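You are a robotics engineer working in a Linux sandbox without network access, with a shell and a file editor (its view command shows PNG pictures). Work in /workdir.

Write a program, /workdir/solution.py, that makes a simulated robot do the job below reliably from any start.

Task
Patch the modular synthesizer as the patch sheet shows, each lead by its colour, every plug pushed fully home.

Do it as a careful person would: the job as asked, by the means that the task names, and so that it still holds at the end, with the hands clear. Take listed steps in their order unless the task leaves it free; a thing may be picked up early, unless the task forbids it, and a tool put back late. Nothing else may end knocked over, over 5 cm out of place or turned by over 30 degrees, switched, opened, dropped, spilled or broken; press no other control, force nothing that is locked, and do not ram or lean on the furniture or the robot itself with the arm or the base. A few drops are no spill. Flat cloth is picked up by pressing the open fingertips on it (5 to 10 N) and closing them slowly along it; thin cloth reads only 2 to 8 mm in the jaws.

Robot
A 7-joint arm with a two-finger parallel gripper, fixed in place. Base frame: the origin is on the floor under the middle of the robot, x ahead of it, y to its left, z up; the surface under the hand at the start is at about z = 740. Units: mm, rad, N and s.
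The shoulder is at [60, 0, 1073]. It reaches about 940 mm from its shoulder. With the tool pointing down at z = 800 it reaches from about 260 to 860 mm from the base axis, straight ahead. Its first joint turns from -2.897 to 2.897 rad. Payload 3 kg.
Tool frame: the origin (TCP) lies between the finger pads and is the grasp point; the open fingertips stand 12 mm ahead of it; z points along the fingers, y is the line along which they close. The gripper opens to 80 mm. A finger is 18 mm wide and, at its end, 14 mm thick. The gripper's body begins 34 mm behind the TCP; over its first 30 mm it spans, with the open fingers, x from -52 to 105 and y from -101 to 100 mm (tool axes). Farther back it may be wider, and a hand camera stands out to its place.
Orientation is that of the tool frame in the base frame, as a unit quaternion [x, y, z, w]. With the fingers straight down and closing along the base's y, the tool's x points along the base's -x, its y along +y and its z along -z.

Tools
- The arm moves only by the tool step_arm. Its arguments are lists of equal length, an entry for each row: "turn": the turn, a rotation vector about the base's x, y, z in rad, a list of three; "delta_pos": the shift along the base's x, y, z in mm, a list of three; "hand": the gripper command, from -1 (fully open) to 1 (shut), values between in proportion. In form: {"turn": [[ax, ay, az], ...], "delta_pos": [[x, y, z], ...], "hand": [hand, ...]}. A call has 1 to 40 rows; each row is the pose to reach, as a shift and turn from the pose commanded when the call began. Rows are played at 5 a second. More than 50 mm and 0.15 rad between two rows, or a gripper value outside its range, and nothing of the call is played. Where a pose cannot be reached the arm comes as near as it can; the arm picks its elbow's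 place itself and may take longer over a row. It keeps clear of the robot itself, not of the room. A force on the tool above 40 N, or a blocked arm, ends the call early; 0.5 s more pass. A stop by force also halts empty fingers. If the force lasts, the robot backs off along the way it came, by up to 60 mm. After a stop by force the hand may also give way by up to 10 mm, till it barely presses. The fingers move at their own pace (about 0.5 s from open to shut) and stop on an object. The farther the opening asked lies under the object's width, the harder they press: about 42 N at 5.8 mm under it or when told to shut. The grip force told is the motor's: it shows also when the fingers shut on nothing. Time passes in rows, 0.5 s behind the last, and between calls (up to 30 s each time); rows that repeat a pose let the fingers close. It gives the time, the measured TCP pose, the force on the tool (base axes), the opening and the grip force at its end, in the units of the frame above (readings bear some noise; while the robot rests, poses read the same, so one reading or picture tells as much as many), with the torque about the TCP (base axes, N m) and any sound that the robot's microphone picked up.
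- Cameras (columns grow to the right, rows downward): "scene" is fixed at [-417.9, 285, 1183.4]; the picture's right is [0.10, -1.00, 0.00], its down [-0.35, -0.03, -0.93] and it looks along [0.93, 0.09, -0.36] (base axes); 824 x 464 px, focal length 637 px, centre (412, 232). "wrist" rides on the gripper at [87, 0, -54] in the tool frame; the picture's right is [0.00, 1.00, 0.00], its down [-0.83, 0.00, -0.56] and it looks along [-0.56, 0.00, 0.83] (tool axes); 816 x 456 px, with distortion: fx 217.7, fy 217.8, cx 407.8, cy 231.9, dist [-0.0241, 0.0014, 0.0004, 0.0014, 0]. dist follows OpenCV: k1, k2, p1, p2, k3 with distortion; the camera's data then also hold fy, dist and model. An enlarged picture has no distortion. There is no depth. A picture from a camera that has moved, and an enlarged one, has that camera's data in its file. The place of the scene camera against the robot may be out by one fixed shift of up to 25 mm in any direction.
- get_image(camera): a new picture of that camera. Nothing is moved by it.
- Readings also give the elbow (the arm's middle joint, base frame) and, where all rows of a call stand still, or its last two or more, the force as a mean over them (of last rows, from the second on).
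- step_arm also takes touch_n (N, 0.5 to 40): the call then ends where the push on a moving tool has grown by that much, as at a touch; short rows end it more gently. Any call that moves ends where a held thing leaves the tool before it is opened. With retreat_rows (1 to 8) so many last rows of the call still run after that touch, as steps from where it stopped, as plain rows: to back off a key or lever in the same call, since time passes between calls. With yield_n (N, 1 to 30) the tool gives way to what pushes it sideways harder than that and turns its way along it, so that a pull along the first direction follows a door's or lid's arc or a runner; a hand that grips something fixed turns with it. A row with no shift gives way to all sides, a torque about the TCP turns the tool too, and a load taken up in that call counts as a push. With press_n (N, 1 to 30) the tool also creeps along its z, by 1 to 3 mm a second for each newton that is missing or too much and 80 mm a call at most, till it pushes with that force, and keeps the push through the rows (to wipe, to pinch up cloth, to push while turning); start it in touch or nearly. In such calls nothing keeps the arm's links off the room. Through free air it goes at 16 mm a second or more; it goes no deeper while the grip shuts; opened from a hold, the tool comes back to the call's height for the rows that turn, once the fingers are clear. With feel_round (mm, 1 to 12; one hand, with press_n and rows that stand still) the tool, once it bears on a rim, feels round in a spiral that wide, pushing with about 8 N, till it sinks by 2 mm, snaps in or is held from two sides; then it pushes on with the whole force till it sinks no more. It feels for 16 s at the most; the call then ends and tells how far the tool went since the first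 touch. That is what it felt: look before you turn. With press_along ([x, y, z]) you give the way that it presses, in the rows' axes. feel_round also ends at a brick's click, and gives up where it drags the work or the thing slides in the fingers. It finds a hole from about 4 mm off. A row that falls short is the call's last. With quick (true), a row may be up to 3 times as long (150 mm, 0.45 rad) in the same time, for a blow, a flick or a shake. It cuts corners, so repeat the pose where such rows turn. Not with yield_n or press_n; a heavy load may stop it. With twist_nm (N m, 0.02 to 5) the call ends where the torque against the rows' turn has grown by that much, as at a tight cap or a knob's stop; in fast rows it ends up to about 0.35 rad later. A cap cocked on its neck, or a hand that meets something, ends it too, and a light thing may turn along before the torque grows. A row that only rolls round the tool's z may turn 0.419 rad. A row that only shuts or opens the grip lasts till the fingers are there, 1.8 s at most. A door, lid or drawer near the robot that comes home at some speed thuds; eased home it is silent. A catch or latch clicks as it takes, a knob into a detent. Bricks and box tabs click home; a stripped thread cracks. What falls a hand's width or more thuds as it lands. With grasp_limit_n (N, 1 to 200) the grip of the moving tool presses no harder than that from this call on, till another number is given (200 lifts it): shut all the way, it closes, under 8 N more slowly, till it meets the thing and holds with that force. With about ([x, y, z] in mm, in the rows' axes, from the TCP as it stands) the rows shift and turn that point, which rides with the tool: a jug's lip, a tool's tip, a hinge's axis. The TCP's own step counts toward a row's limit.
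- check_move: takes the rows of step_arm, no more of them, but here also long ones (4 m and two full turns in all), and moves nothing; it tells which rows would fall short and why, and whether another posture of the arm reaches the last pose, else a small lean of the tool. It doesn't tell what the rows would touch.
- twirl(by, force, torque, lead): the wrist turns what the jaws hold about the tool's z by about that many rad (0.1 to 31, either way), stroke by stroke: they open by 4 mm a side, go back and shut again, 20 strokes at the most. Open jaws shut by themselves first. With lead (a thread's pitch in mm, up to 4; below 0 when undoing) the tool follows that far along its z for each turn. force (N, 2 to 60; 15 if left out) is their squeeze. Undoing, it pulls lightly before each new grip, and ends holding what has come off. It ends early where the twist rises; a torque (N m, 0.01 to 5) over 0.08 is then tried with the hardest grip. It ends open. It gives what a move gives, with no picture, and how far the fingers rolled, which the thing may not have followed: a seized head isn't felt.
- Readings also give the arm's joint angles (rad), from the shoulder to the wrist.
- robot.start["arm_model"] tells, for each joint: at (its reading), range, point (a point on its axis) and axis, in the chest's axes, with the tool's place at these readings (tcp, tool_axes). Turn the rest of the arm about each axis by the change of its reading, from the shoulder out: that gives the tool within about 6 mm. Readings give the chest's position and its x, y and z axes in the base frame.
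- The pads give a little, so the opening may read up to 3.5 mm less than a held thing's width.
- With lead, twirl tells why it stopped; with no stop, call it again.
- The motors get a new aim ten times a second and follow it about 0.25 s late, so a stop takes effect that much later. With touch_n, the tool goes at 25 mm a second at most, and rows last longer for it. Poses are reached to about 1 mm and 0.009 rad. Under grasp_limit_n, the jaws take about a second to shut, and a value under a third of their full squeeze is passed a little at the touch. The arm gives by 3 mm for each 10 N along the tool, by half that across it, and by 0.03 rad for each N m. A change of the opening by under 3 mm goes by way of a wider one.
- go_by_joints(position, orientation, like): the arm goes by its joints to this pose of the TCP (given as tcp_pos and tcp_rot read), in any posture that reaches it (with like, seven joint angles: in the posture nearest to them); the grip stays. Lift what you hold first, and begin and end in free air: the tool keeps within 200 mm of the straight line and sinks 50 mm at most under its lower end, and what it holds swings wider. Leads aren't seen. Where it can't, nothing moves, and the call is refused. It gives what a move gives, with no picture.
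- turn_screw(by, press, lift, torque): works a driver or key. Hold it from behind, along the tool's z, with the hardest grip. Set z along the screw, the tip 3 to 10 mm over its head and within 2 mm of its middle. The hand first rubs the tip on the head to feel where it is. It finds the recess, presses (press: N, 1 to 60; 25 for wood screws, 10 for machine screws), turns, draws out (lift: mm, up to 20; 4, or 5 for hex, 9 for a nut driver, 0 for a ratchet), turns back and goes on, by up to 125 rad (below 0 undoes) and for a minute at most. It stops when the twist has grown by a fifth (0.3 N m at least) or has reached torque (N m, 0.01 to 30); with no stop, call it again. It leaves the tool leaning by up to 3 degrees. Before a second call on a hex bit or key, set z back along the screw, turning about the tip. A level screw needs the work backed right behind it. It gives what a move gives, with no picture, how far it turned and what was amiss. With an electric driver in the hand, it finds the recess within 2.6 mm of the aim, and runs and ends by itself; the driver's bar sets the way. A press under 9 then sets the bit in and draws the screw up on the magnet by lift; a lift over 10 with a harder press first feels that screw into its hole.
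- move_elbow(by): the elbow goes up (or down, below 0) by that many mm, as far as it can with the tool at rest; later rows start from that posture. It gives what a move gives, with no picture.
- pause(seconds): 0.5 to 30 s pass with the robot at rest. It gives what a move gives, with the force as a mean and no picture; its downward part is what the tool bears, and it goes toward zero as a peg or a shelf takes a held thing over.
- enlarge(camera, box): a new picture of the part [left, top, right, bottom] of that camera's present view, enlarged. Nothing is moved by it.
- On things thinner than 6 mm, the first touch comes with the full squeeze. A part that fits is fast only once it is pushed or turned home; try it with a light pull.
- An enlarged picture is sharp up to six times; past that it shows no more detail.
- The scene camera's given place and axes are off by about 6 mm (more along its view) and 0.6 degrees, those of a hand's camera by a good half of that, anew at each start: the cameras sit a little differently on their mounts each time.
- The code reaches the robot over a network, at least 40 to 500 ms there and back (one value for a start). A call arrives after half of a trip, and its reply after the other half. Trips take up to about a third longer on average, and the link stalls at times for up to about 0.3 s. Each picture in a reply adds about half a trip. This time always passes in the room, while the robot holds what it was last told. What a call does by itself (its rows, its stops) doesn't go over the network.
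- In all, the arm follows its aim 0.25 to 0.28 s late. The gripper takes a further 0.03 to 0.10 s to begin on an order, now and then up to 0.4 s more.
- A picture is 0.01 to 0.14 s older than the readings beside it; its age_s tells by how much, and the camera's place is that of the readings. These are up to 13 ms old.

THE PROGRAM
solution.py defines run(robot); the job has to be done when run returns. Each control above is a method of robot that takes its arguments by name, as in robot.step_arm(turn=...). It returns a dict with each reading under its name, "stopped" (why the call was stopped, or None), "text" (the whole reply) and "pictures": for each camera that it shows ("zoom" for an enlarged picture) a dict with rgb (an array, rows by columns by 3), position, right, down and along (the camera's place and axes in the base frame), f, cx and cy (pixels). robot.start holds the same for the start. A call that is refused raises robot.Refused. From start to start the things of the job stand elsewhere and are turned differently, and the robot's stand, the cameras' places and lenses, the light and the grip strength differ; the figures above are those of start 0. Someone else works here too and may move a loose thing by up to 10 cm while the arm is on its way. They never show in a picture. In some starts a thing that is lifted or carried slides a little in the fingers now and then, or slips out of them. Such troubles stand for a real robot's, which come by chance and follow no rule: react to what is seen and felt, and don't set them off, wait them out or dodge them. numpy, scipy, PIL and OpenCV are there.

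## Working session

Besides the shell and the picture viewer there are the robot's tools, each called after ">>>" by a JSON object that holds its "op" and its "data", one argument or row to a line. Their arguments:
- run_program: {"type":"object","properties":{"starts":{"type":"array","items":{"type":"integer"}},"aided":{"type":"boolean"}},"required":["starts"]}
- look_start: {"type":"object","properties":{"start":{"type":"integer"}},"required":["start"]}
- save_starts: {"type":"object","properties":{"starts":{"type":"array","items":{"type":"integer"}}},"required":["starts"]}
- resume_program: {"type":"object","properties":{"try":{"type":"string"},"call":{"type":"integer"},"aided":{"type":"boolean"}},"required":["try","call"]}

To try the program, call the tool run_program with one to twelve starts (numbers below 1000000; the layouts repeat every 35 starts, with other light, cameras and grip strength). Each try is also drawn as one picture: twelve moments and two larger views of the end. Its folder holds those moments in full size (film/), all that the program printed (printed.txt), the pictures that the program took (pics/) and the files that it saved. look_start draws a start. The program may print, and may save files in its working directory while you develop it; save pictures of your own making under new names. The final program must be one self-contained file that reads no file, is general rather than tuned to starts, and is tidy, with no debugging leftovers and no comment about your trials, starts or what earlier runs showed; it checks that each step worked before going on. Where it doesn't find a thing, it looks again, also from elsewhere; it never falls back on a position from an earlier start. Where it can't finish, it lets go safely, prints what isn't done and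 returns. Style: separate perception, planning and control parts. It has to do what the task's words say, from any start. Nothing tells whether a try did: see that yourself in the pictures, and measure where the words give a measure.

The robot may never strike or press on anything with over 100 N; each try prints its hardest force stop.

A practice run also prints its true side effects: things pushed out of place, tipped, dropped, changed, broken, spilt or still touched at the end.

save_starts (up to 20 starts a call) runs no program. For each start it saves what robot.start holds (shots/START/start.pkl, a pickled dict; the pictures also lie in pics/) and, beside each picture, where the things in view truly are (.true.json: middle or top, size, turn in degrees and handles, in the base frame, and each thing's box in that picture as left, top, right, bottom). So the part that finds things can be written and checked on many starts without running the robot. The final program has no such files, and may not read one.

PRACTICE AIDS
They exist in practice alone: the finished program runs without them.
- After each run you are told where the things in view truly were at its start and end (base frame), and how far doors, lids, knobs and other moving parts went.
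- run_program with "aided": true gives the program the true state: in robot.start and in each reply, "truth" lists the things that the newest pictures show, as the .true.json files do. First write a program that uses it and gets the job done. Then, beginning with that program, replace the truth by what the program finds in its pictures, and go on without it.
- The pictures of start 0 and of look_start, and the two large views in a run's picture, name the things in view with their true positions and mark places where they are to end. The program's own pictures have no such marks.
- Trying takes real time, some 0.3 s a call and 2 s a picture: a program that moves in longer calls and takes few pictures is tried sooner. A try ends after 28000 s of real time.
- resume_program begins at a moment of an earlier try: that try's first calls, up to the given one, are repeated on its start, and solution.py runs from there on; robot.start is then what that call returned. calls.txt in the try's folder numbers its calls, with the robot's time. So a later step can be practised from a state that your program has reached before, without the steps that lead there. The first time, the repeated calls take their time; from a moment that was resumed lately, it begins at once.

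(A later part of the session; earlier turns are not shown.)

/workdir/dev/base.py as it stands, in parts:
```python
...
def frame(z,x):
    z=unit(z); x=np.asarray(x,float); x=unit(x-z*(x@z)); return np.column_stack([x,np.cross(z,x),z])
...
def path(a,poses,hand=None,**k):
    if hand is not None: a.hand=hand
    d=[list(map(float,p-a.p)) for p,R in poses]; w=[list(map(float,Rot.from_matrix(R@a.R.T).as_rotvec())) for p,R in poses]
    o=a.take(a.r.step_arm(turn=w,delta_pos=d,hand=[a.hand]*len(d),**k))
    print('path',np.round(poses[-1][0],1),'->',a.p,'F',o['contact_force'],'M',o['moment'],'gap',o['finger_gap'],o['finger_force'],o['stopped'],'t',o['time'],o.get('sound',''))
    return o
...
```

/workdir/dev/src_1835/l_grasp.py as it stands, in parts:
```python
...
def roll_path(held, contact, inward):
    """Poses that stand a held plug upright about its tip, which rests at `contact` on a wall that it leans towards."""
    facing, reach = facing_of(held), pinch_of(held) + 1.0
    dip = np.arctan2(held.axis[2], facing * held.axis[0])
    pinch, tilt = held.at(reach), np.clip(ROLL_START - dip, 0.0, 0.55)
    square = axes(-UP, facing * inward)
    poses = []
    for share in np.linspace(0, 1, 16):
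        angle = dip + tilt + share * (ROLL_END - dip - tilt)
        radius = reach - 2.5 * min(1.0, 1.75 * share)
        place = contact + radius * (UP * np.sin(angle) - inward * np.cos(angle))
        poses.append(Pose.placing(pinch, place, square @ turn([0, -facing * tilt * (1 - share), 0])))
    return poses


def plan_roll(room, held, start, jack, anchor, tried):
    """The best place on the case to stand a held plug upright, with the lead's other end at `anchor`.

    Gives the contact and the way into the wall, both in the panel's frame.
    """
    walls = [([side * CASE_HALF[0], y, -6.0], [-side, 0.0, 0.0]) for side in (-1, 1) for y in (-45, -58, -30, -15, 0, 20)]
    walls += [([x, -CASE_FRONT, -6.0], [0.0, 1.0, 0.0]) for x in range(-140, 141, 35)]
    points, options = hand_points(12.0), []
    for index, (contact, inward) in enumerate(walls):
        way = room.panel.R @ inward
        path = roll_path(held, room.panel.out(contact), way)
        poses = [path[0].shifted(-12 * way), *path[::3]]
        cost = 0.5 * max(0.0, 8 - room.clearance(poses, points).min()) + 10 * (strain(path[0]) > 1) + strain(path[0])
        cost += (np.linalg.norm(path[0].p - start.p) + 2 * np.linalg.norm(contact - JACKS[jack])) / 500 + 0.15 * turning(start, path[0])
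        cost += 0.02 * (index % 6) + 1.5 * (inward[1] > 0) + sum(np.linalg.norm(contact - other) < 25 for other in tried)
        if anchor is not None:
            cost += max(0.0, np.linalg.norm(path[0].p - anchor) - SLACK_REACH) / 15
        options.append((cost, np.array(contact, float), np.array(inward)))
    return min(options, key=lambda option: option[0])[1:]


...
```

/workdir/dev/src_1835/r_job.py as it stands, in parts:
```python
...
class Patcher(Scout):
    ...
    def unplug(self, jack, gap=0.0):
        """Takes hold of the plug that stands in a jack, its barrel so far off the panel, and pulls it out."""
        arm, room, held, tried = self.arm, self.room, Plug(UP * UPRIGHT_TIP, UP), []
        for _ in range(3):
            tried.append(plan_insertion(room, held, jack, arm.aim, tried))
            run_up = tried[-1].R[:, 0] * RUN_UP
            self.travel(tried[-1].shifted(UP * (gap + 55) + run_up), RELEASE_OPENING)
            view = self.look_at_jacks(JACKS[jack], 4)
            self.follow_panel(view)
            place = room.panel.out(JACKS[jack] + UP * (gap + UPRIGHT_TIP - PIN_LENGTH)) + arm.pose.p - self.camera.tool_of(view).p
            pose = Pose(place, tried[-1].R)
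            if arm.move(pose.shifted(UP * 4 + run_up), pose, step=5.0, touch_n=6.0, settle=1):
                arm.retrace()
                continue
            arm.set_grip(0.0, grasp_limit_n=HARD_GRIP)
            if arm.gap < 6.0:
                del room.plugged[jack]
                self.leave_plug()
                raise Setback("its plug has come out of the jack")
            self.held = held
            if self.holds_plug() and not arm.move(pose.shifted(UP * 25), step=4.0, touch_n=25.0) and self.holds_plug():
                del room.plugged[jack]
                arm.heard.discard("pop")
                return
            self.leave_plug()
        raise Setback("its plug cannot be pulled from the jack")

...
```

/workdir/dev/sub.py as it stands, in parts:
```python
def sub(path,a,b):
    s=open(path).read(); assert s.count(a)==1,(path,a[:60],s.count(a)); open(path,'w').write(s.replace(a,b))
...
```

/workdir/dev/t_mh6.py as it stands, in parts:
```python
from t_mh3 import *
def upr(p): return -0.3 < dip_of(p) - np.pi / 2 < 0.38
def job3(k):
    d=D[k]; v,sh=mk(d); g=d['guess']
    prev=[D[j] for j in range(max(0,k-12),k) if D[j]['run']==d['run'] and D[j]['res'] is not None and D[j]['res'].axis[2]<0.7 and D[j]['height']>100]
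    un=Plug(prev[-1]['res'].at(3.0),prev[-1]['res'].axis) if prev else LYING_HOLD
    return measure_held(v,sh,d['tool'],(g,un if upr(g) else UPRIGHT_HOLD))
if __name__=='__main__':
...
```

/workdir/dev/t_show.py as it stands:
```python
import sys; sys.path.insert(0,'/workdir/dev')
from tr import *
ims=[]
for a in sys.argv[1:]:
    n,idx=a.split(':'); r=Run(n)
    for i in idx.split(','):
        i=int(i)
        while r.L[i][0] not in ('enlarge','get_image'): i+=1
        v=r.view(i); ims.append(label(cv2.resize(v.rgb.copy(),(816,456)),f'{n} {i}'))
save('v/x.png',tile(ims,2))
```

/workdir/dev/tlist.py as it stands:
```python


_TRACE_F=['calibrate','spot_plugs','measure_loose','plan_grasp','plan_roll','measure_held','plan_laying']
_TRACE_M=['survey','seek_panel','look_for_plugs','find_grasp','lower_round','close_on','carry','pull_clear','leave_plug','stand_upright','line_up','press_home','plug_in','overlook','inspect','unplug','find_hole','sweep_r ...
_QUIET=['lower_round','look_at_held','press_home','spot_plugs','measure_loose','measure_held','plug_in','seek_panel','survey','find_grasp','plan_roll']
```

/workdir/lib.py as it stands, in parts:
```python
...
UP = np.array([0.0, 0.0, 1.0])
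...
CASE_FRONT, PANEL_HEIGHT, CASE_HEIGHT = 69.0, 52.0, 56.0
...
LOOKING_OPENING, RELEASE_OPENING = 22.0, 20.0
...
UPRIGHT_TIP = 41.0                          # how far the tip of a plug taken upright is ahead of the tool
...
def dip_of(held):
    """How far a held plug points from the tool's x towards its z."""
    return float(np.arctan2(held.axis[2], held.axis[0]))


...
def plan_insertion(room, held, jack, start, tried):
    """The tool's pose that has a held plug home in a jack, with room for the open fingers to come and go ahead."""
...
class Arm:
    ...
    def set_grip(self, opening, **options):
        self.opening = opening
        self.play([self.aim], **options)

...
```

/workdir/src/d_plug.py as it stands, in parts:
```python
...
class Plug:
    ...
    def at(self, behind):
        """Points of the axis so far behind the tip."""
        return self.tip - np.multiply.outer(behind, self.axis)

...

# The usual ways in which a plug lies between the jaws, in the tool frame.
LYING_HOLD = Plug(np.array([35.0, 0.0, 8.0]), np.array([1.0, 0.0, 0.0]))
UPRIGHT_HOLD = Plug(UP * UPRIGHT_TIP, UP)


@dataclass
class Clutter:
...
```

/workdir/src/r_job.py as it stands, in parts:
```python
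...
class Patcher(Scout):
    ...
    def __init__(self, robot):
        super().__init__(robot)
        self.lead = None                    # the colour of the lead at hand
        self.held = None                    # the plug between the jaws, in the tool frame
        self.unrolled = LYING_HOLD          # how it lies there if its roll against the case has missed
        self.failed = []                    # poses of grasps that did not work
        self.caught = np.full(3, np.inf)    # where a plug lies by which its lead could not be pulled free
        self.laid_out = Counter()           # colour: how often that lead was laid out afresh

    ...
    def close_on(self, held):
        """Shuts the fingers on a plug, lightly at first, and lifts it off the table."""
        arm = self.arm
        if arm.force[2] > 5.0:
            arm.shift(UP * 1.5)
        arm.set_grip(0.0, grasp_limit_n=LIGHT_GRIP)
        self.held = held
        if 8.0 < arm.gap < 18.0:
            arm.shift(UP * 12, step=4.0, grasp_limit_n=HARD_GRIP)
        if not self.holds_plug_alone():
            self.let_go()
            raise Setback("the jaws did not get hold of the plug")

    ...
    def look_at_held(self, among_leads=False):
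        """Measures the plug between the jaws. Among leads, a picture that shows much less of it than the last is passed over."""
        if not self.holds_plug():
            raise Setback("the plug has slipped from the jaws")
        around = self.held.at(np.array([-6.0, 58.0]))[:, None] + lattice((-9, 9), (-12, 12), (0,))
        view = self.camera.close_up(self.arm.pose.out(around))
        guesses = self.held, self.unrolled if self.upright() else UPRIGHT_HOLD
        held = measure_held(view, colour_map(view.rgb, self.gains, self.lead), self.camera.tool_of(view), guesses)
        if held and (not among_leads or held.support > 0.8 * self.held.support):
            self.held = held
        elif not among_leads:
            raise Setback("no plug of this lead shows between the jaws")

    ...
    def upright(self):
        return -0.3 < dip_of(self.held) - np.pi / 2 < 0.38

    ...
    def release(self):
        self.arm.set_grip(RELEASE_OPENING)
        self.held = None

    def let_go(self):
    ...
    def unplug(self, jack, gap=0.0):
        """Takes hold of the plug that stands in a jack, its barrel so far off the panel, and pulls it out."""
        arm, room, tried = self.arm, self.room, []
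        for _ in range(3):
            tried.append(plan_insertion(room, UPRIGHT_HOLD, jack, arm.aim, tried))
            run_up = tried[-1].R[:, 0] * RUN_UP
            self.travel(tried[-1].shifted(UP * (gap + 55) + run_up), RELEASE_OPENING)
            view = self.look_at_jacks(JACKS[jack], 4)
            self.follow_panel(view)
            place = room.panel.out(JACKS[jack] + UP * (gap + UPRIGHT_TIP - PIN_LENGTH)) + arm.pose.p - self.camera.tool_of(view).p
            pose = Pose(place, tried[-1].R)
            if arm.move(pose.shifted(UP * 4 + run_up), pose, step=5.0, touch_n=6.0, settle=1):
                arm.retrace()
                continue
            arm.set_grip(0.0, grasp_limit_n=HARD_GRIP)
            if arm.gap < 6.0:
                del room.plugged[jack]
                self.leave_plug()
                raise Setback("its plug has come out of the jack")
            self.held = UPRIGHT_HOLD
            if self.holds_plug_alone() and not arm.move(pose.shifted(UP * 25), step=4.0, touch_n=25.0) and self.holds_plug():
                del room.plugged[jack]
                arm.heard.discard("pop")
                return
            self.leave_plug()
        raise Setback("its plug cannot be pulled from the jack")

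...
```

```bash
cd /workdir && python3 - <<'E'
import sys; sys.path.insert(0,'dev')
from sub import sub,between
p='src/r_job.py'
sub(p,'''        self.unrolled = LYING_HOLD          # how it lies there if its roll against the case has missed
''','''        self.unrolled = None                # how it lies there if its roll against the case has missed
''')
sub(p,'''        guesses = self.held, self.unrolled if self.upright() else UPRIGHT_HOLD
''','''        guesses = [self.held, self.unrolled] if self.unrolled and self.upright() else [self.held]
''')
sub(p,'''        self.arm.set_grip(RELEASE_OPENING)
        self.held = None
''','''        self.arm.set_grip(RELEASE_OPENING)
        self.held = self.unrolled = None
''')
sub(p,'''        arm, room, tried = self.arm, self.room, []
        for _ in range(3):
            tried.append(plan_insertion(room, UPRIGHT_HOLD, jack, arm.aim, tried))''','''        arm, room, held, tried = self.arm, self.room, Plug(UP * UPRIGHT_TIP, UP), []
        for _ in range(3):
            tried.append(plan_insertion(room, held, jack, arm.aim, tried))''')
sub(p,'''            self.held = UPRIGHT_HOLD
''','''            self.held = held
''')
sub('src/d_plug.py','''# The usual ways in which a plug lies between the jaws, in the tool frame.
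LYING_HOLD = Plug(np.array([35.0, 0.0, 8.0]), np.array([1.0, 0.0, 0.0]))
UPRIGHT_HOLD = Plug(UP * UPRIGHT_TIP, UP)


''','')
E
dev/build.sh; python3 - <<'E'
import re
s=open('/workdir/dev/t_mh6.py').read()
s=s.replace("un=Plug(prev[-1]['res'].at(3.0),prev[-1]['res'].axis) if prev else LYING_HOLD","un=Plug(prev[-1]['res'].at(3.0),prev[-1]['res'].axis) if prev and D[k].get('rolled') else None")
s=s.replace("(g,un if upr(g) else UPRIGHT_HOLD)","(g,un) if un and upr(g) else (g,)")
s=s.replace("def upr(p)","""rolled=False
for d in D:
    gd=np.degrees(dip_of(d['guess']))
    if d['guess'].support==0 and abs(gd-85)<1.5: rolled=True
    elif d['guess'].support==0: rolled=False
    d['rolled']=rolled
def upr(p)""")
open('/workdir/dev/t_mh6.py','w').write(s)
E
python3 dev/t_mh6.py; python3 dev/t_show.py 033_start137:96,102 039_start109:200,520 039_start115:101,110
```

```text
start58 166 r h112 guess 64 res 63 (9.4,11.1) s0.70 true 24 (7.9,10.9) 
start58 386 o h116 guess -1 res -13 (10.3,11.6) s0.47 true -40 (12.5,6.4) 
start58 392 o h154 guess 85 res 128 (17.2,1.7) s0.61 true -40 (12.4,6.5) 
start58 395 o h116 guess 128 res 128 (21.2,-1.5) s0.53 true -40 (12.6,6.1) 
029_start58 402 None true -6.5 (20.9,-0.2,6.3) h111
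start58 532 o h56 guess 90 res 69 (-2.7,17.0) s0.64 true 89 (-3.0,16.9) WRONG KIND
start58 535 o h114 guess 69 res 68 (-3.4,17.3) s0.59 true 89 (-3.3,17.6) WRONG KIND
start58 634 o h154 guess 90 res 8 (4.5,15.0) s0.52 true 9 (12.3,13.0) 
start60 320 o h150 guess 97 res -16 (18.0,5.8) s0.73 true -6 (11.5,6.4) 
start93 302 o h150 guess 85 res 12 (-1.6,12.1) s0.72 true 30 (1.6,7.4) 
start93 354 o h150 guess 85 res 75 (-4.8,18.9) s0.84 true 88 (0.7,12.8) 
start95 253 g h150 guess 90 res 80 (-6.8,20.6) s0.92 true 94 (-2.3,16.0) 
start95 260 g h59 guess 80 res 81 (-6.1,20.0) s0.84 true 86 (-2.2,15.3) 
start114 252 g h56 guess 83 res 109 (-6.8,13.7) s0.66 true 84 (-2.0,15.1) 
start134 286 o h112 guess -0 res 83 (10.7,7.8) s0.48 true -40 (9.7,2.1) WRONG KIND
start134 289 o h113 guess -0 res 62 (11.5,7.5) s0.43 true -40 (10.2,1.8) 
start134 292 o h112 guess -0 res 84 (10.7,7.8) s0.52 true -40 (10.2,1.8) WRONG KIND
start134 295 o h113 guess -0 res 66 (11.4,7.7) s0.41 true -40 (9.6,2.0) 
start137 102 r h150 guess 85 res 4 (-6.5,12.2) s0.87 true 0 (-2.0,10.7) 
start137 105 r h49 guess 77 res 20 (-9.8,13.4) s0.80 true 0 (-2.5,10.0) 
start137 108 r h113 guess 20 res 19 (-9.7,13.5) s0.57 true 0 (-2.5,10.2) 
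start137 114 r h150 guess 85 res 29 (-8.7,12.2) s0.57 true 0 (-2.6,10.7) 
start137 117 r h114 guess 29 res 19 (-8.3,12.2) s0.59 true 0 (-1.8,10.2) 
start137 123 r h150 guess 85 res 3 (-6.7,12.1) s0.84 true 0 (-2.2,10.4) 
start137 126 r h49 guess 75 res 4 (-7.3,12.5) s0.76 true -1 (-2.7,10.7) 
start137 129 r h114 guess 28 res 18 (-8.0,11.9) s0.57 true 0 (-2.4,10.9) 
start137 135 r h150 guess 85 res 7 (-9.0,14.0) s0.89 true 0 (-2.7,10.4) 
start137 138 r h62 guess 105 res -15 (-7.2,15.4) s0.61 true 0 (-2.2,10.7) 
start137 523 p h53 guess 93 res 93 (0.9,14.5) s0.83 true 91 (5.2,12.6) 
start109 200 r h113 guess -11 res -24 (8.3,9.0) s0.47 true -10 (-3.0,12.1) 
start109 206 r h149 guess 85 res -17 (5.7,13.4) s0.45 true -10 (-2.9,12.0) 
start109 208 r h150 guess 85 res 6 (-5.1,16.1) s0.70 true -10 (-3.3,12.1) 
start109 536 o h43 guess 100 res -12 (-0.9,12.9) s0.60 true 0 (-0.2,8.4) 
start109 564 o h149 guess 100 res -33 (-2.6,17.0) s0.89 true 0 (-0.6,8.5) 
start109 566 o h148 guess 100 res -33 (-1.8,16.3) s0.89 true 0 (-0.7,8.4) 
start109 569 o h43 guess 96 res -30 (-1.7,15.9) s0.78 true 0 (-0.2,9.1) 
start115 110 b h46 guess 79 res 81 (14.3,4.3) s0.47 true 18 (8.2,7.6) WRONG KIND
[-4.3 -1.4 -0.7 -0.2  0.3  1.1  5.9]
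```

View /workdir/v/x.png

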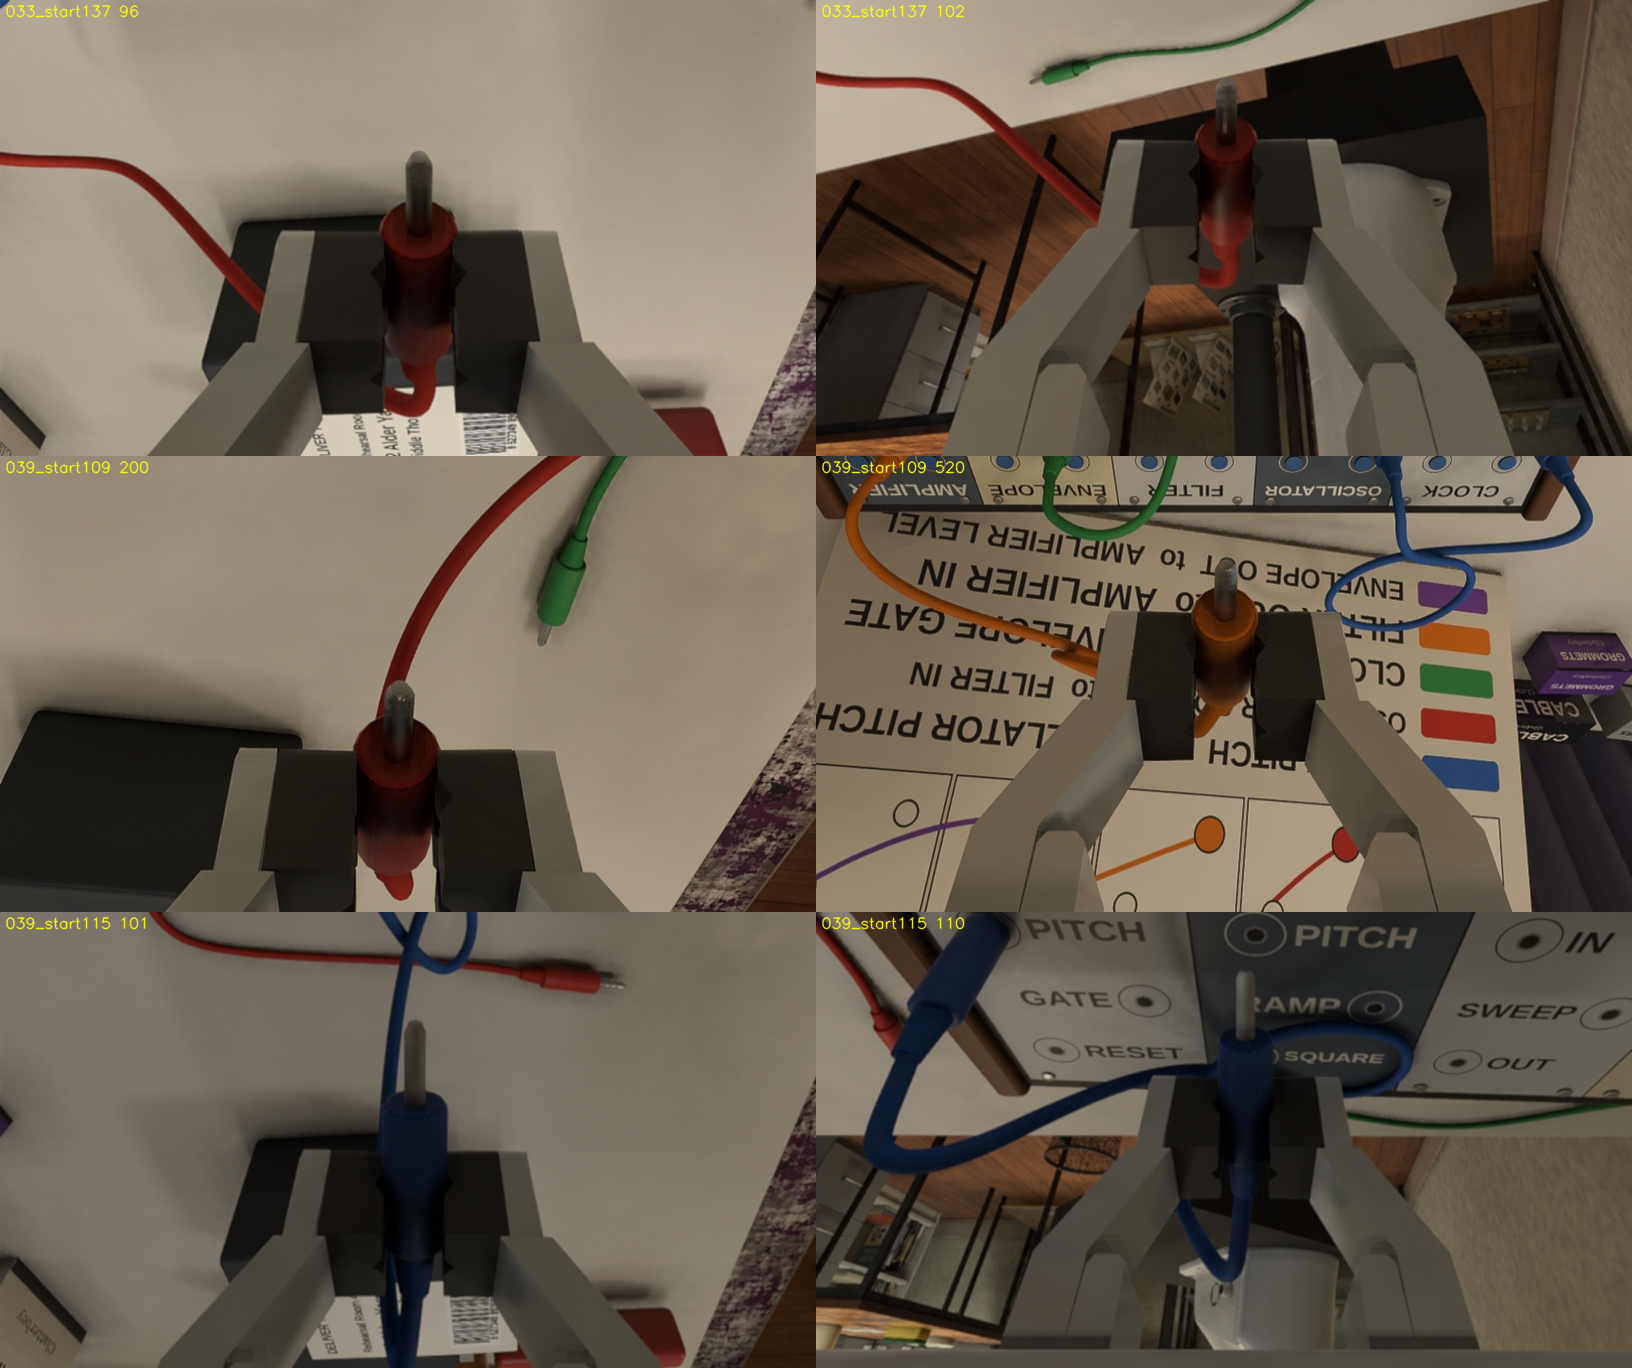

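```bash
cd /workdir && python3 dev/t_roll.py $(ls runs | grep -E "^0(29|32|33|38|39)_") > /tmp/rolls.txt; grep -c wall /tmp/rolls.txt; awk '/^==/{n=$2} /wall/{s=$0; match(s,/true \(([-0-9.]+)/,a); if (a[1]<6.5 || s ~ /FAIL|STOP/) print n, s}' /tmp/rolls.txt | cut -c5-
```

```text
240
start51 389 p wall (179,-45) bel (5.3,11.0) s0.47 tilt78 true (5.1,8.8) tilt 72 short by -0.4 | after (-1.0,10.3) 1  
start58 160 r wall (-179,-15) bel (15.2,9.8) s0.47 tilt78 true (10.7,8.6) tilt 68 short by 4.3 | after (7.4,11.5) 67  FAIL
start58 169 r wall (-179,-45) bel (9.4,11.1) s0.70 tilt28 true (7.8,11.2) tilt 67 short by 0.6 | after (7.9,11.5) 67  FAIL
start58 389 o wall (179,20) bel (10.3,11.6) s0.47 tilt78 true (12.5,6.1) tilt 108 short by -3.4 | after (12.0,6.8) 133  FAIL
start58 398 o wall (179,-45) bel (21.2,-1.5) s0.53 tilt38 true (12.7,6.7) tilt 130 short by -11.7 | after (20.3,6.3) 97 STOP FAIL
start58 538 o wall (179,0) bel (-3.4,17.3) s0.59 tilt22 true (-2.9,17.0) tilt 1 short by 0.1 | after (-4.6,17.0) 7  
start58 961 o wall (179,0) bel (0.4,17.6) s0.72 tilt27 true (-0.1,16.7) tilt 25 short by 1.0 | after (-4.9,18.0) 2  
start60 302 o wall (179,-15) bel (12.8,5.5) s0.47 tilt84 true (10.6,6.0) tilt 84 short by 2.1 | after (11.0,6.5) 115  FAIL
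start60 763 p wall (179,-45) bel (10.6,6.0) s0.47 tilt78 true (8.4,7.8) tilt 78 short by 2.0 | after (8.2,8.4) 83  FAIL
start93 287 o wall (179,-45) bel (10.5,6.8) s0.47 tilt78 true (7.0,7.3) tilt 81 short by 3.5 | after (7.7,7.0) 91  FAIL
start93 299 o wall (179,0) bel (3.6,11.9) s0.47 tilt78 true (7.3,7.4) tilt 85 short by -3.3 | after (1.5,7.6) 60  FAIL
start93 308 o wall (179,0) bel (-3.8,12.3) s0.47 tilt54 true (1.6,7.4) tilt 60 short by -1.4 | after (0.9,7.0) 63  FAIL
start93 317 o wall (179,-30) bel (1.0,8.6) s0.47 tilt63 true (1.5,7.4) tilt 66 short by 0.2 | after (-1.5,7.4) 5  
start95 320 o wall (179,-45) bel (10.6,7.2) s0.47 tilt83 true (13.4,2.8) tilt 86 short by -4.4 | after (12.4,3.1) 88 STOP FAIL
start114 102 b wall (-179,-45) bel (5.2,13.9) s0.47 tilt67 true (5.0,11.9) tilt 66 short by 1.0 | after (-4.3,17.4) 10  
start137 99 r wall (-179,-45) bel (-0.6,9.5) s0.47 tilt78 true (-2.4,10.4) tilt 87 short by 1.7 | after (-1.8,10.8) 90  FAIL
start137 111 r wall (-179,-15) bel (-6.3,12.8) s0.47 tilt73 true (-2.0,10.0) tilt 90 short by -3.3 | after (-2.3,9.7) 90  FAIL
start137 120 r wall (-179,20) bel (-7.6,12.4) s0.47 tilt68 true (-2.4,10.0) tilt 90 short by -3.9 | after (-2.3,10.4) 90  FAIL
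start137 132 r wall (-179,-45) bel (-7.3,12.3) s0.47 tilt66 true (-2.1,10.6) tilt 90 short by -4.1 | after (-2.0,10.0) 90  FAIL
start108 325 o wall (179,-45) bel (5.9,10.7) s0.47 tilt78 true (6.0,10.8) tilt 80 short by -0.1 | after (-4.8,18.1) 14  
start169 121 b wall (-179,-45) bel (-0.3,9.6) s0.47 tilt78 true (-2.3,9.6) tilt 79 short by 1.9 | after (-5.4,6.5) 15  
start109 203 r wall (-179,-15) bel (8.3,9.0) s0.47 tilt83 true (-2.8,12.4) tilt 69 short by 11.5 | after (-2.6,12.3) 101  FAIL
start109 214 r wall (-179,-45) bel (-1.4,12.1) s0.47 tilt78 true (-2.9,12.4) tilt 83 short by 1.6 | after (-8.4,11.3) 17  
start109 385 g wall (-179,-45) bel (3.9,14.9) s0.71 tilt50 true (4.1,14.5) tilt 54 short by 0.1 | after (-4.3,19.7) 6  
start109 517 o wall (179,-45) bel (2.1,9.7) s0.47 tilt78 true (-0.4,9.9) tilt 81 short by 2.6 | after (-0.8,10.5) 100  FAIL
start110 73 b wall (-179,20) bel (6.6,12.2) s0.47 tilt74 true (5.7,11.8) tilt 76 short by 1.0 | after (-3.7,17.0) 11  
start113 274 g wall (-179,20) bel (13.0,6.3) s0.47 tilt78 true (10.9,7.0) tilt 80 short by 2.1 | after (10.7,6.5) 90  FAIL
start115 104 b wall (-179,-45) bel (16.3,4.5) s0.48 tilt21 true (8.3,7.7) tilt 71 short by -0.0 | after (8.0,7.9) 72  FAIL
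```

```bash
cd /workdir && python3 - <<'E'
import sys; sys.path.insert(0,'dev')
from sub import sub,between
p='src/l_grasp.py'
sub(p,'''        radius = reach - 2.5 * min(1.0, 1.75 * share)
''','''        radius = reach - np.interp(share, (0.0, 0.2, 0.6), (0.0, 3.2, 2.5))
''')
sub(p,'''y, -6.0], [-side''','''y, -7.0], [-side''')
sub(p,'''-CASE_FRONT, -6.0]''','''-CASE_FRONT, -7.0]''')
E
python3 dev/calls.py 039_start109 186-232 | grep -v -E "enlarge|get_image" | cut -c1-170;  python3 dev/calls.py 039_start109 312-356 | grep -v -E "enlarge|get_image" | cut -c1-170 | head -24; python3 dev/t_show.py 039_start109:186,189,229,304,314,353
```

```text
186 t483 r1 d(0,0,0) h0.50  -> (-85.0,-43.5,24.6) y-0 z(3,0) F(0,0,-1) g20.1/0  |r(0.5,-0.2,13.7)t0 z803
187 t488 r9 d(35,-0,100) h0.50 touch=5.0 -> (-49.2,-43.7,124.4) y-0 z(3,0) F(1,1,-0) g20.1/0  
188 t495 r26 d(-195,-36,25) h0.45  -> (-244.0,-80.1,148.5) y180 z(-0,-0) F(0,-0,-1) g21.7/0  
190 t497 r6 d(0,100,0) h0.45  -> (-244.3,20.8,149.9) y180 z(-0,-0) F(0,1,-0) g21.7/0  
192 t503 r13 d(69,-127,-158) h-0.20  -> (-178.3,-107.1,-9.1) y-137 z(2,-2) F(-0,-0,0) g47.9/0  
194 t506 r3 d(8,-2,-13) h-0.20  -> (-168.8,-108.3,-21.7) y-136 z(7,7) F(-0,-1,-0) g47.9/0  |r(5.2,-0.4,23.8)t90 z746
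195 t508 r14 d(0,0,-21) h-0.20 touch=2.5 -> (-168.1,-108.9,-34.8) y-136 z(7,7) F(0,0,0) g47.9/0 stopped in row 9:  |r(3.0,0.5,10.8)t90 z746
196 t512 r1 d(0,0,0) h1.00 lim=6.0 -> (-167.6,-108.9,-34.8) y-136 z(7,7) F(1,-0,2) g10.7/5  |r(-2.5,0.2,11.8)t90 z746
197 t514 r3 d(0,0,12) h1.00 lim=200.0 -> (-168.0,-109.3,-23.2) y-136 z(7,7) F(0,-0,-0) g10.0/28  |r(-3.0,0.2,12.5)t90 z757
198 t528 r25 d(-46,94,137) h1.00 touch=3.5 -> (-213.8,-14.7,113.1) y0 z(0,0) F(-0,-0,1) g10.0/27  |r(-3.0,0.2,12.1)t100 z893
201 t531 r4 d(-2,-0,-65) h1.00  -> (-215.2,-15.4,48.2) y-0 z(-30,0) F(-0,-0,0) g10.0/27  |r(-2.7,-0.1,12.5)t69 z831
202 t532 r1 d(0,0,0) h1.00 lim=6.0 -> (-214.7,-15.7,48.3) y-0 z(-30,0) F(0,0,0) g10.7/7  |r(-2.6,0.4,12.5)t69 z831
203 t538 r26 d(34,-0,-12) h1.00 touch=12.0 -> (-182.1,-14.4,37.3) y-0 z(0,0) F(1,1,-0) g10.7/7  |r(-2.6,-0.0,12.3)t101 z817
204 t540 r2 d(-8,0,0) h1.00 lim=200.0 -> (-189.5,-15.2,36.7) y-0 z(0,0) F(-0,0,-1) g9.9/28  |r(-3.2,0.2,12.7)t101 z816
205 t553 r12 d(175,27,113) h1.00 touch=3.5 -> (-14.3,12.3,148.7) y0 z(-5,0) F(0,-1,-0) g9.7/28  |r(-2.9,-0.3,12.0)t96 z929
207 t556 r9 d(-1,1,0) h1.00 touch=3.5 -> (-14.8,13.6,149.8) y45 z(-4,-4) F(1,1,0) g9.5/28  |r(-3.3,0.1,12.1)t95 z930
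209 t568 r10 d(-198,-58,-36) h1.00 touch=3.5 -> (-212.4,-44.2,113.2) y0 z(0,-0) F(-0,0,0) g9.8/29  |r(-2.9,0.8,12.2)t100 z893
212 t571 r3 d(5,0,-64) h1.00  -> (-207.2,-44.5,51.1) y-0 z(-17,0) F(-0,0,-0) g9.8/28  |r(-2.9,-0.6,12.5)t83 z832
213 t573 r1 d(0,0,0) h1.00 lim=6.0 -> (-207.2,-44.5,51.1) y-0 z(-17,0) F(-1,-0,0) g10.4/7  |r(-3.0,-0.6,12.5)t83 z832
214 t579 r26 d(29,-0,-22) h1.00 touch=12.0 -> (-179.7,-44.9,27.3) y-0 z(-0,0) F(0,1,-1) g10.5/5  |r(-8.4,-0.3,11.3)t17 z808
215 t580 r2 d(-8,0,0) h1.00 lim=200.0 -> (-187.0,-46.1,27.3) y-0 z(-0,0) F(-1,-1,-0) g9.9/28  |r(-8.5,0.3,11.3)t16 z808
216 t594 r18 d(171,53,122) h1.00 touch=3.5 -> (-16.4,7.0,149.0) y-90 z(0,5) F(-0,-2,0) g9.9/28  |r(-8.8,-0.2,10.8)t12 z931
218 t605 r16 d(231,-53,-36) h1.00 touch=3.5 -> (178.2,-41.0,148.5) y-172 z(0,0) F(-1,-1,-0) g9.9/28 stopped in row 13: the force on th |r(-8.6,0.5,11.5)t17 z929
219 t607 r5 d(0,0,6) h1.00  -> (177.6,-40.4,154.9) y-172 z(0,0) F(-2,0,-1) g9.9/28  |r(-8.3,-0.6,10.9)t17 z936
220 t609 r5 d(0,0,6) h1.00  -> (178.0,-40.2,160.7) y-172 z(0,0) F(-3,-0,-1) g9.9/28  |r(-8.7,-0.2,10.7)t17 z942
221 t610 r2 d(-34,8,-12) h1.00  -> (144.4,-31.3,147.7) y-158 z(0,1) F(1,-1,-0) g9.9/28  |r(-9.0,0.5,10.8)t16 z929
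222 t616 r11 d(68,-13,-36) h1.00 touch=3.5 -> (150.5,-43.1,218.9) y-176 z(0,0) F(-2,0,-2) g9.6/28 stopped in row 6:  |r(-8.6,-0.1,10.9)t17 z1000
223 t618 r5 d(0,0,6) h1.00  -> (149.5,-41.6,224.9) y-175 z(-0,0) F(-2,0,-3) g9.8/28  |r(-8.4,-0.0,10.9)t17 z1006
224 t619 r2 d(-18,6,-5) h1.00  -> (133.4,-36.4,220.8) y-165 z(-0,1) F(-0,0,-0) g9.6/27  |r(-8.5,-0.4,10.8)t17 z1002
225 t646 r19 d(-417,8,-207) h1.00 touch=3.5 -> (-282.6,-26.9,14.5) y-180 z(-0,-0) F(0,1,0) g9.6/28  |r(-8.5,-0.0,10.5)t17 z796
226 t648 r10 d(0,0,-50) h1.00 touch=3.0 -> (-283.3,-27.0,-17.4) y-180 z(-0,-0) F(-0,-0,2) g9.6/28 stopped in row 8:  |r(-8.3,-0.5,10.6)t20 z764
227 t650 r1 d(0,0,0) h0.50  -> (-283.3,-27.0,-17.4) y-180 z(-0,-0) F(-0,-1,-0) g19.6/0  
228 t652 r4 d(0,0,60) h0.50  -> (-282.6,-28.0,42.1) y-180 z(-0,-0) F(-0,-0,0) g19.6/0  
229 t653 r1 d(0,0,0) h0.50  -> (-282.7,-27.8,42.0) y-180 z(-0,-0) F(1,-0,0) g19.6/0  
230 t658 r18 d(194,-41,157) h0.50  -> (-88.9,-68.2,200.4) y-90 z(0,-0) F(0,0,0) g19.6/0  
232 t662 r15 d(-155,-10,-50) h0.45  -> (-243.3,-78.5,149.6) y-180 z(-0,-0) F(0,0,1) g21.7/0  

312 t866 r7 d(115,-24,50) h0.45  -> (-149.8,-67.2,200.6) y-90 z(0,-0) F(-0,0,-0) g22.0/0  
314 t869 r8 d(150,0,0) h0.45  -> (0.8,-69.1,199.8) y-90 z(0,-0) F(0,0,0) g22.0/0  
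316 t872 r8 d(150,0,0) h0.45  -> (150.7,-68.6,200.1) y-90 z(0,-0) F(0,0,1) g22.0/0  
318 t877 r13 d(-281,38,-118) h0.50  -> (-130.3,-31.3,81.2) y-135 z(-0,-0) F(-0,-0,0) g20.0/0  
320 t882 r17 d(15,16,-55) h0.50 touch=6.0 -> (-115.2,-15.8,27.7) y-135 z(-0,-0) F(-1,-0,1) g20.0/0  |g(-0.6,0.1,16.7)t1 z803
321 t883 r1 d(0,0,0) h1.00 lim=200.0 -> (-116.5,-14.4,31.7) y-135 z(-0,0) F(-5,-0,9) g9.9/28  |g(-0.8,0.0,20.7)t4 z803
322 t885 r7 d(0,0,25) h1.00 touch=25.0 -> (-115.2,-14.5,52.9) y-135 z(-0,-0) F(-1,-0,-0) g9.8/28 heard: pop |g(-0.9,0.1,20.9)t3 z824
323 t890 r39 d(-180,-91,311) h1.00 touch=7.0 -> (-110.8,-14.1,139.8) y-135 z(-0,-0) F(3,1,-4) g9.8/28 stopped in row 3:  |g(-1.0,-0.7,20.8)t3 z911
324 t892 r5 d(0,0,6) h1.00  -> (-110.4,-14.6,143.6) y-135 z(-0,-0) F(6,2,-7) g9.8/28  |g(-1.1,0.1,20.6)t3 z915
325 t894 r2 d(-5,-2,-61) h1.00  -> (-118.3,-17.4,85.5) y-135 z(0,0) F(-1,-0,1) g9.8/28  |g(-0.8,-0.7,20.5)t2 z857
326 t898 r38 d(-180,-91,279) h1.00 touch=7.0 -> (-115.9,-17.3,135.8) y-135 z(0,0) F(4,-0,-3) g9.8/28 stopped in row 2:  |g(-0.9,-0.3,20.8)t3 z907
327 t900 r5 d(0,0,6) h1.00  -> (-115.2,-17.6,140.0) y-135 z(0,0) F(6,1,-6) g9.8/28  |g(-0.5,-0.5,21.0)t3 z911
328 t902 r2 d(0,0,-57) h1.00  -> (-119.1,-16.2,86.7) y-135 z(0,0) F(-1,0,1) g9.8/28  |g(-0.8,-0.1,20.7)t2 z858
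329 t907 r38 d(-180,-91,279) h1.00 touch=7.0 -> (-115.9,-19.0,135.6) y-135 z(0,0) F(3,1,-3) g9.8/27 stopped in row 2:  |g(-1.0,0.0,20.6)t3 z907
330 t909 r5 d(0,0,6) h1.00  -> (-116.3,-18.3,139.5) y-135 z(0,0) F(6,2,-7) g9.8/28  |g(-0.9,0.2,20.5)t3 z911
331 t910 r2 d(0,0,-57) h1.00  -> (-117.2,-18.6,85.7) y-135 z(0,0) F(-1,-0,0) g9.8/28  |g(-0.7,-0.1,20.7)t2 z857
332 t915 r38 d(-180,-91,279) h1.00 touch=7.0 -> (-116.2,-18.1,135.8) y-135 z(0,0) F(3,1,-4) g9.8/28 stopped in row 2:  |g(-0.7,0.2,20.8)t3 z907
333 t917 r5 d(0,0,6) h1.00  -> (-115.7,-18.2,140.7) y-135 z(-0,0) F(6,1,-7) g9.8/28  |g(-1.3,-0.5,20.7)t3 z912
334 t918 r2 d(0,0,-57) h1.00  -> (-117.5,-17.2,88.0) y-135 z(0,0) F(-1,-1,0) g9.8/28  |g(-1.1,-0.4,21.0)t2 z859
335 t923 r38 d(-180,-91,279) h1.00 touch=7.0 -> (-116.3,-18.9,136.0) y-135 z(0,0) F(2,1,-3) g9.8/28 stopped in row 2:  |g(-0.2,-0.2,21.0)t3 z907
336 t925 r5 d(0,0,6) h1.00  -> (-115.8,-18.3,140.9) y-135 z(0,0) F(5,1,-7) g9.8/28  |g(-0.4,-0.3,20.9)t3 z912
337 t926 r2 d(0,0,-57) h1.00  -> (-118.2,-16.9,86.3) y-135 z(0,0) F(-1,0,0) g9.8/28  |g(-0.5,0.0,20.3)t2 z858
338 t931 r5 d(-0,-0,65) h1.00 touch=3.5 -> (-118.1,-17.0,132.5) y-135 z(0,0) F(2,1,-2) g9.8/28 stopped in row 2:  |g(-0.6,0.2,20.5)t3 z904
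339 t933 r5 d(0,0,6) h1.00  -> (-116.8,-17.1,137.0) y-135 z(0,0) F(4,-0,-4) g9.8/28  |g(-0.6,0.1,21.0)t3 z908
```

```bash
cd /workdir; ls; wc -l src/*.py; cat dev/build.sh dev/b.sh
```

```text
dev
lib.py
pics
runs
shots
solution.py
src
start0
v
   167 src/a_geom.py
    92 src/b_view.py
   131 src/c_panel.py
    47 src/c_sheet.py
   300 src/d_plug.py
    72 src/e_room.py
   153 src/k_room.py
   228 src/l_grasp.py
   113 src/p_arm.py
    28 src/p_eye.py
   226 src/q_scout.py
   467 src/r_job.py
  2024 total
#!/bin/bash
# usage: build.sh [extra files...]
cd /workdir
python3 - <<'P'
import glob,re
parts=[open(f).read().strip('\n') for f in sorted(glob.glob('src/*.py'))]
text='\n\n\n'.join(parts)+'\n'
text=re.sub(r'\n{4,}','\n\n\n',text)
open('lib.py','w').write(text)
P
cat lib.py "$@" > solution.py
#!/bin/bash
cd /workdir; dev/build.sh dev/rec.py dev/tlist.py dev/trace.py "$@"; python3 -c "import solution"
```

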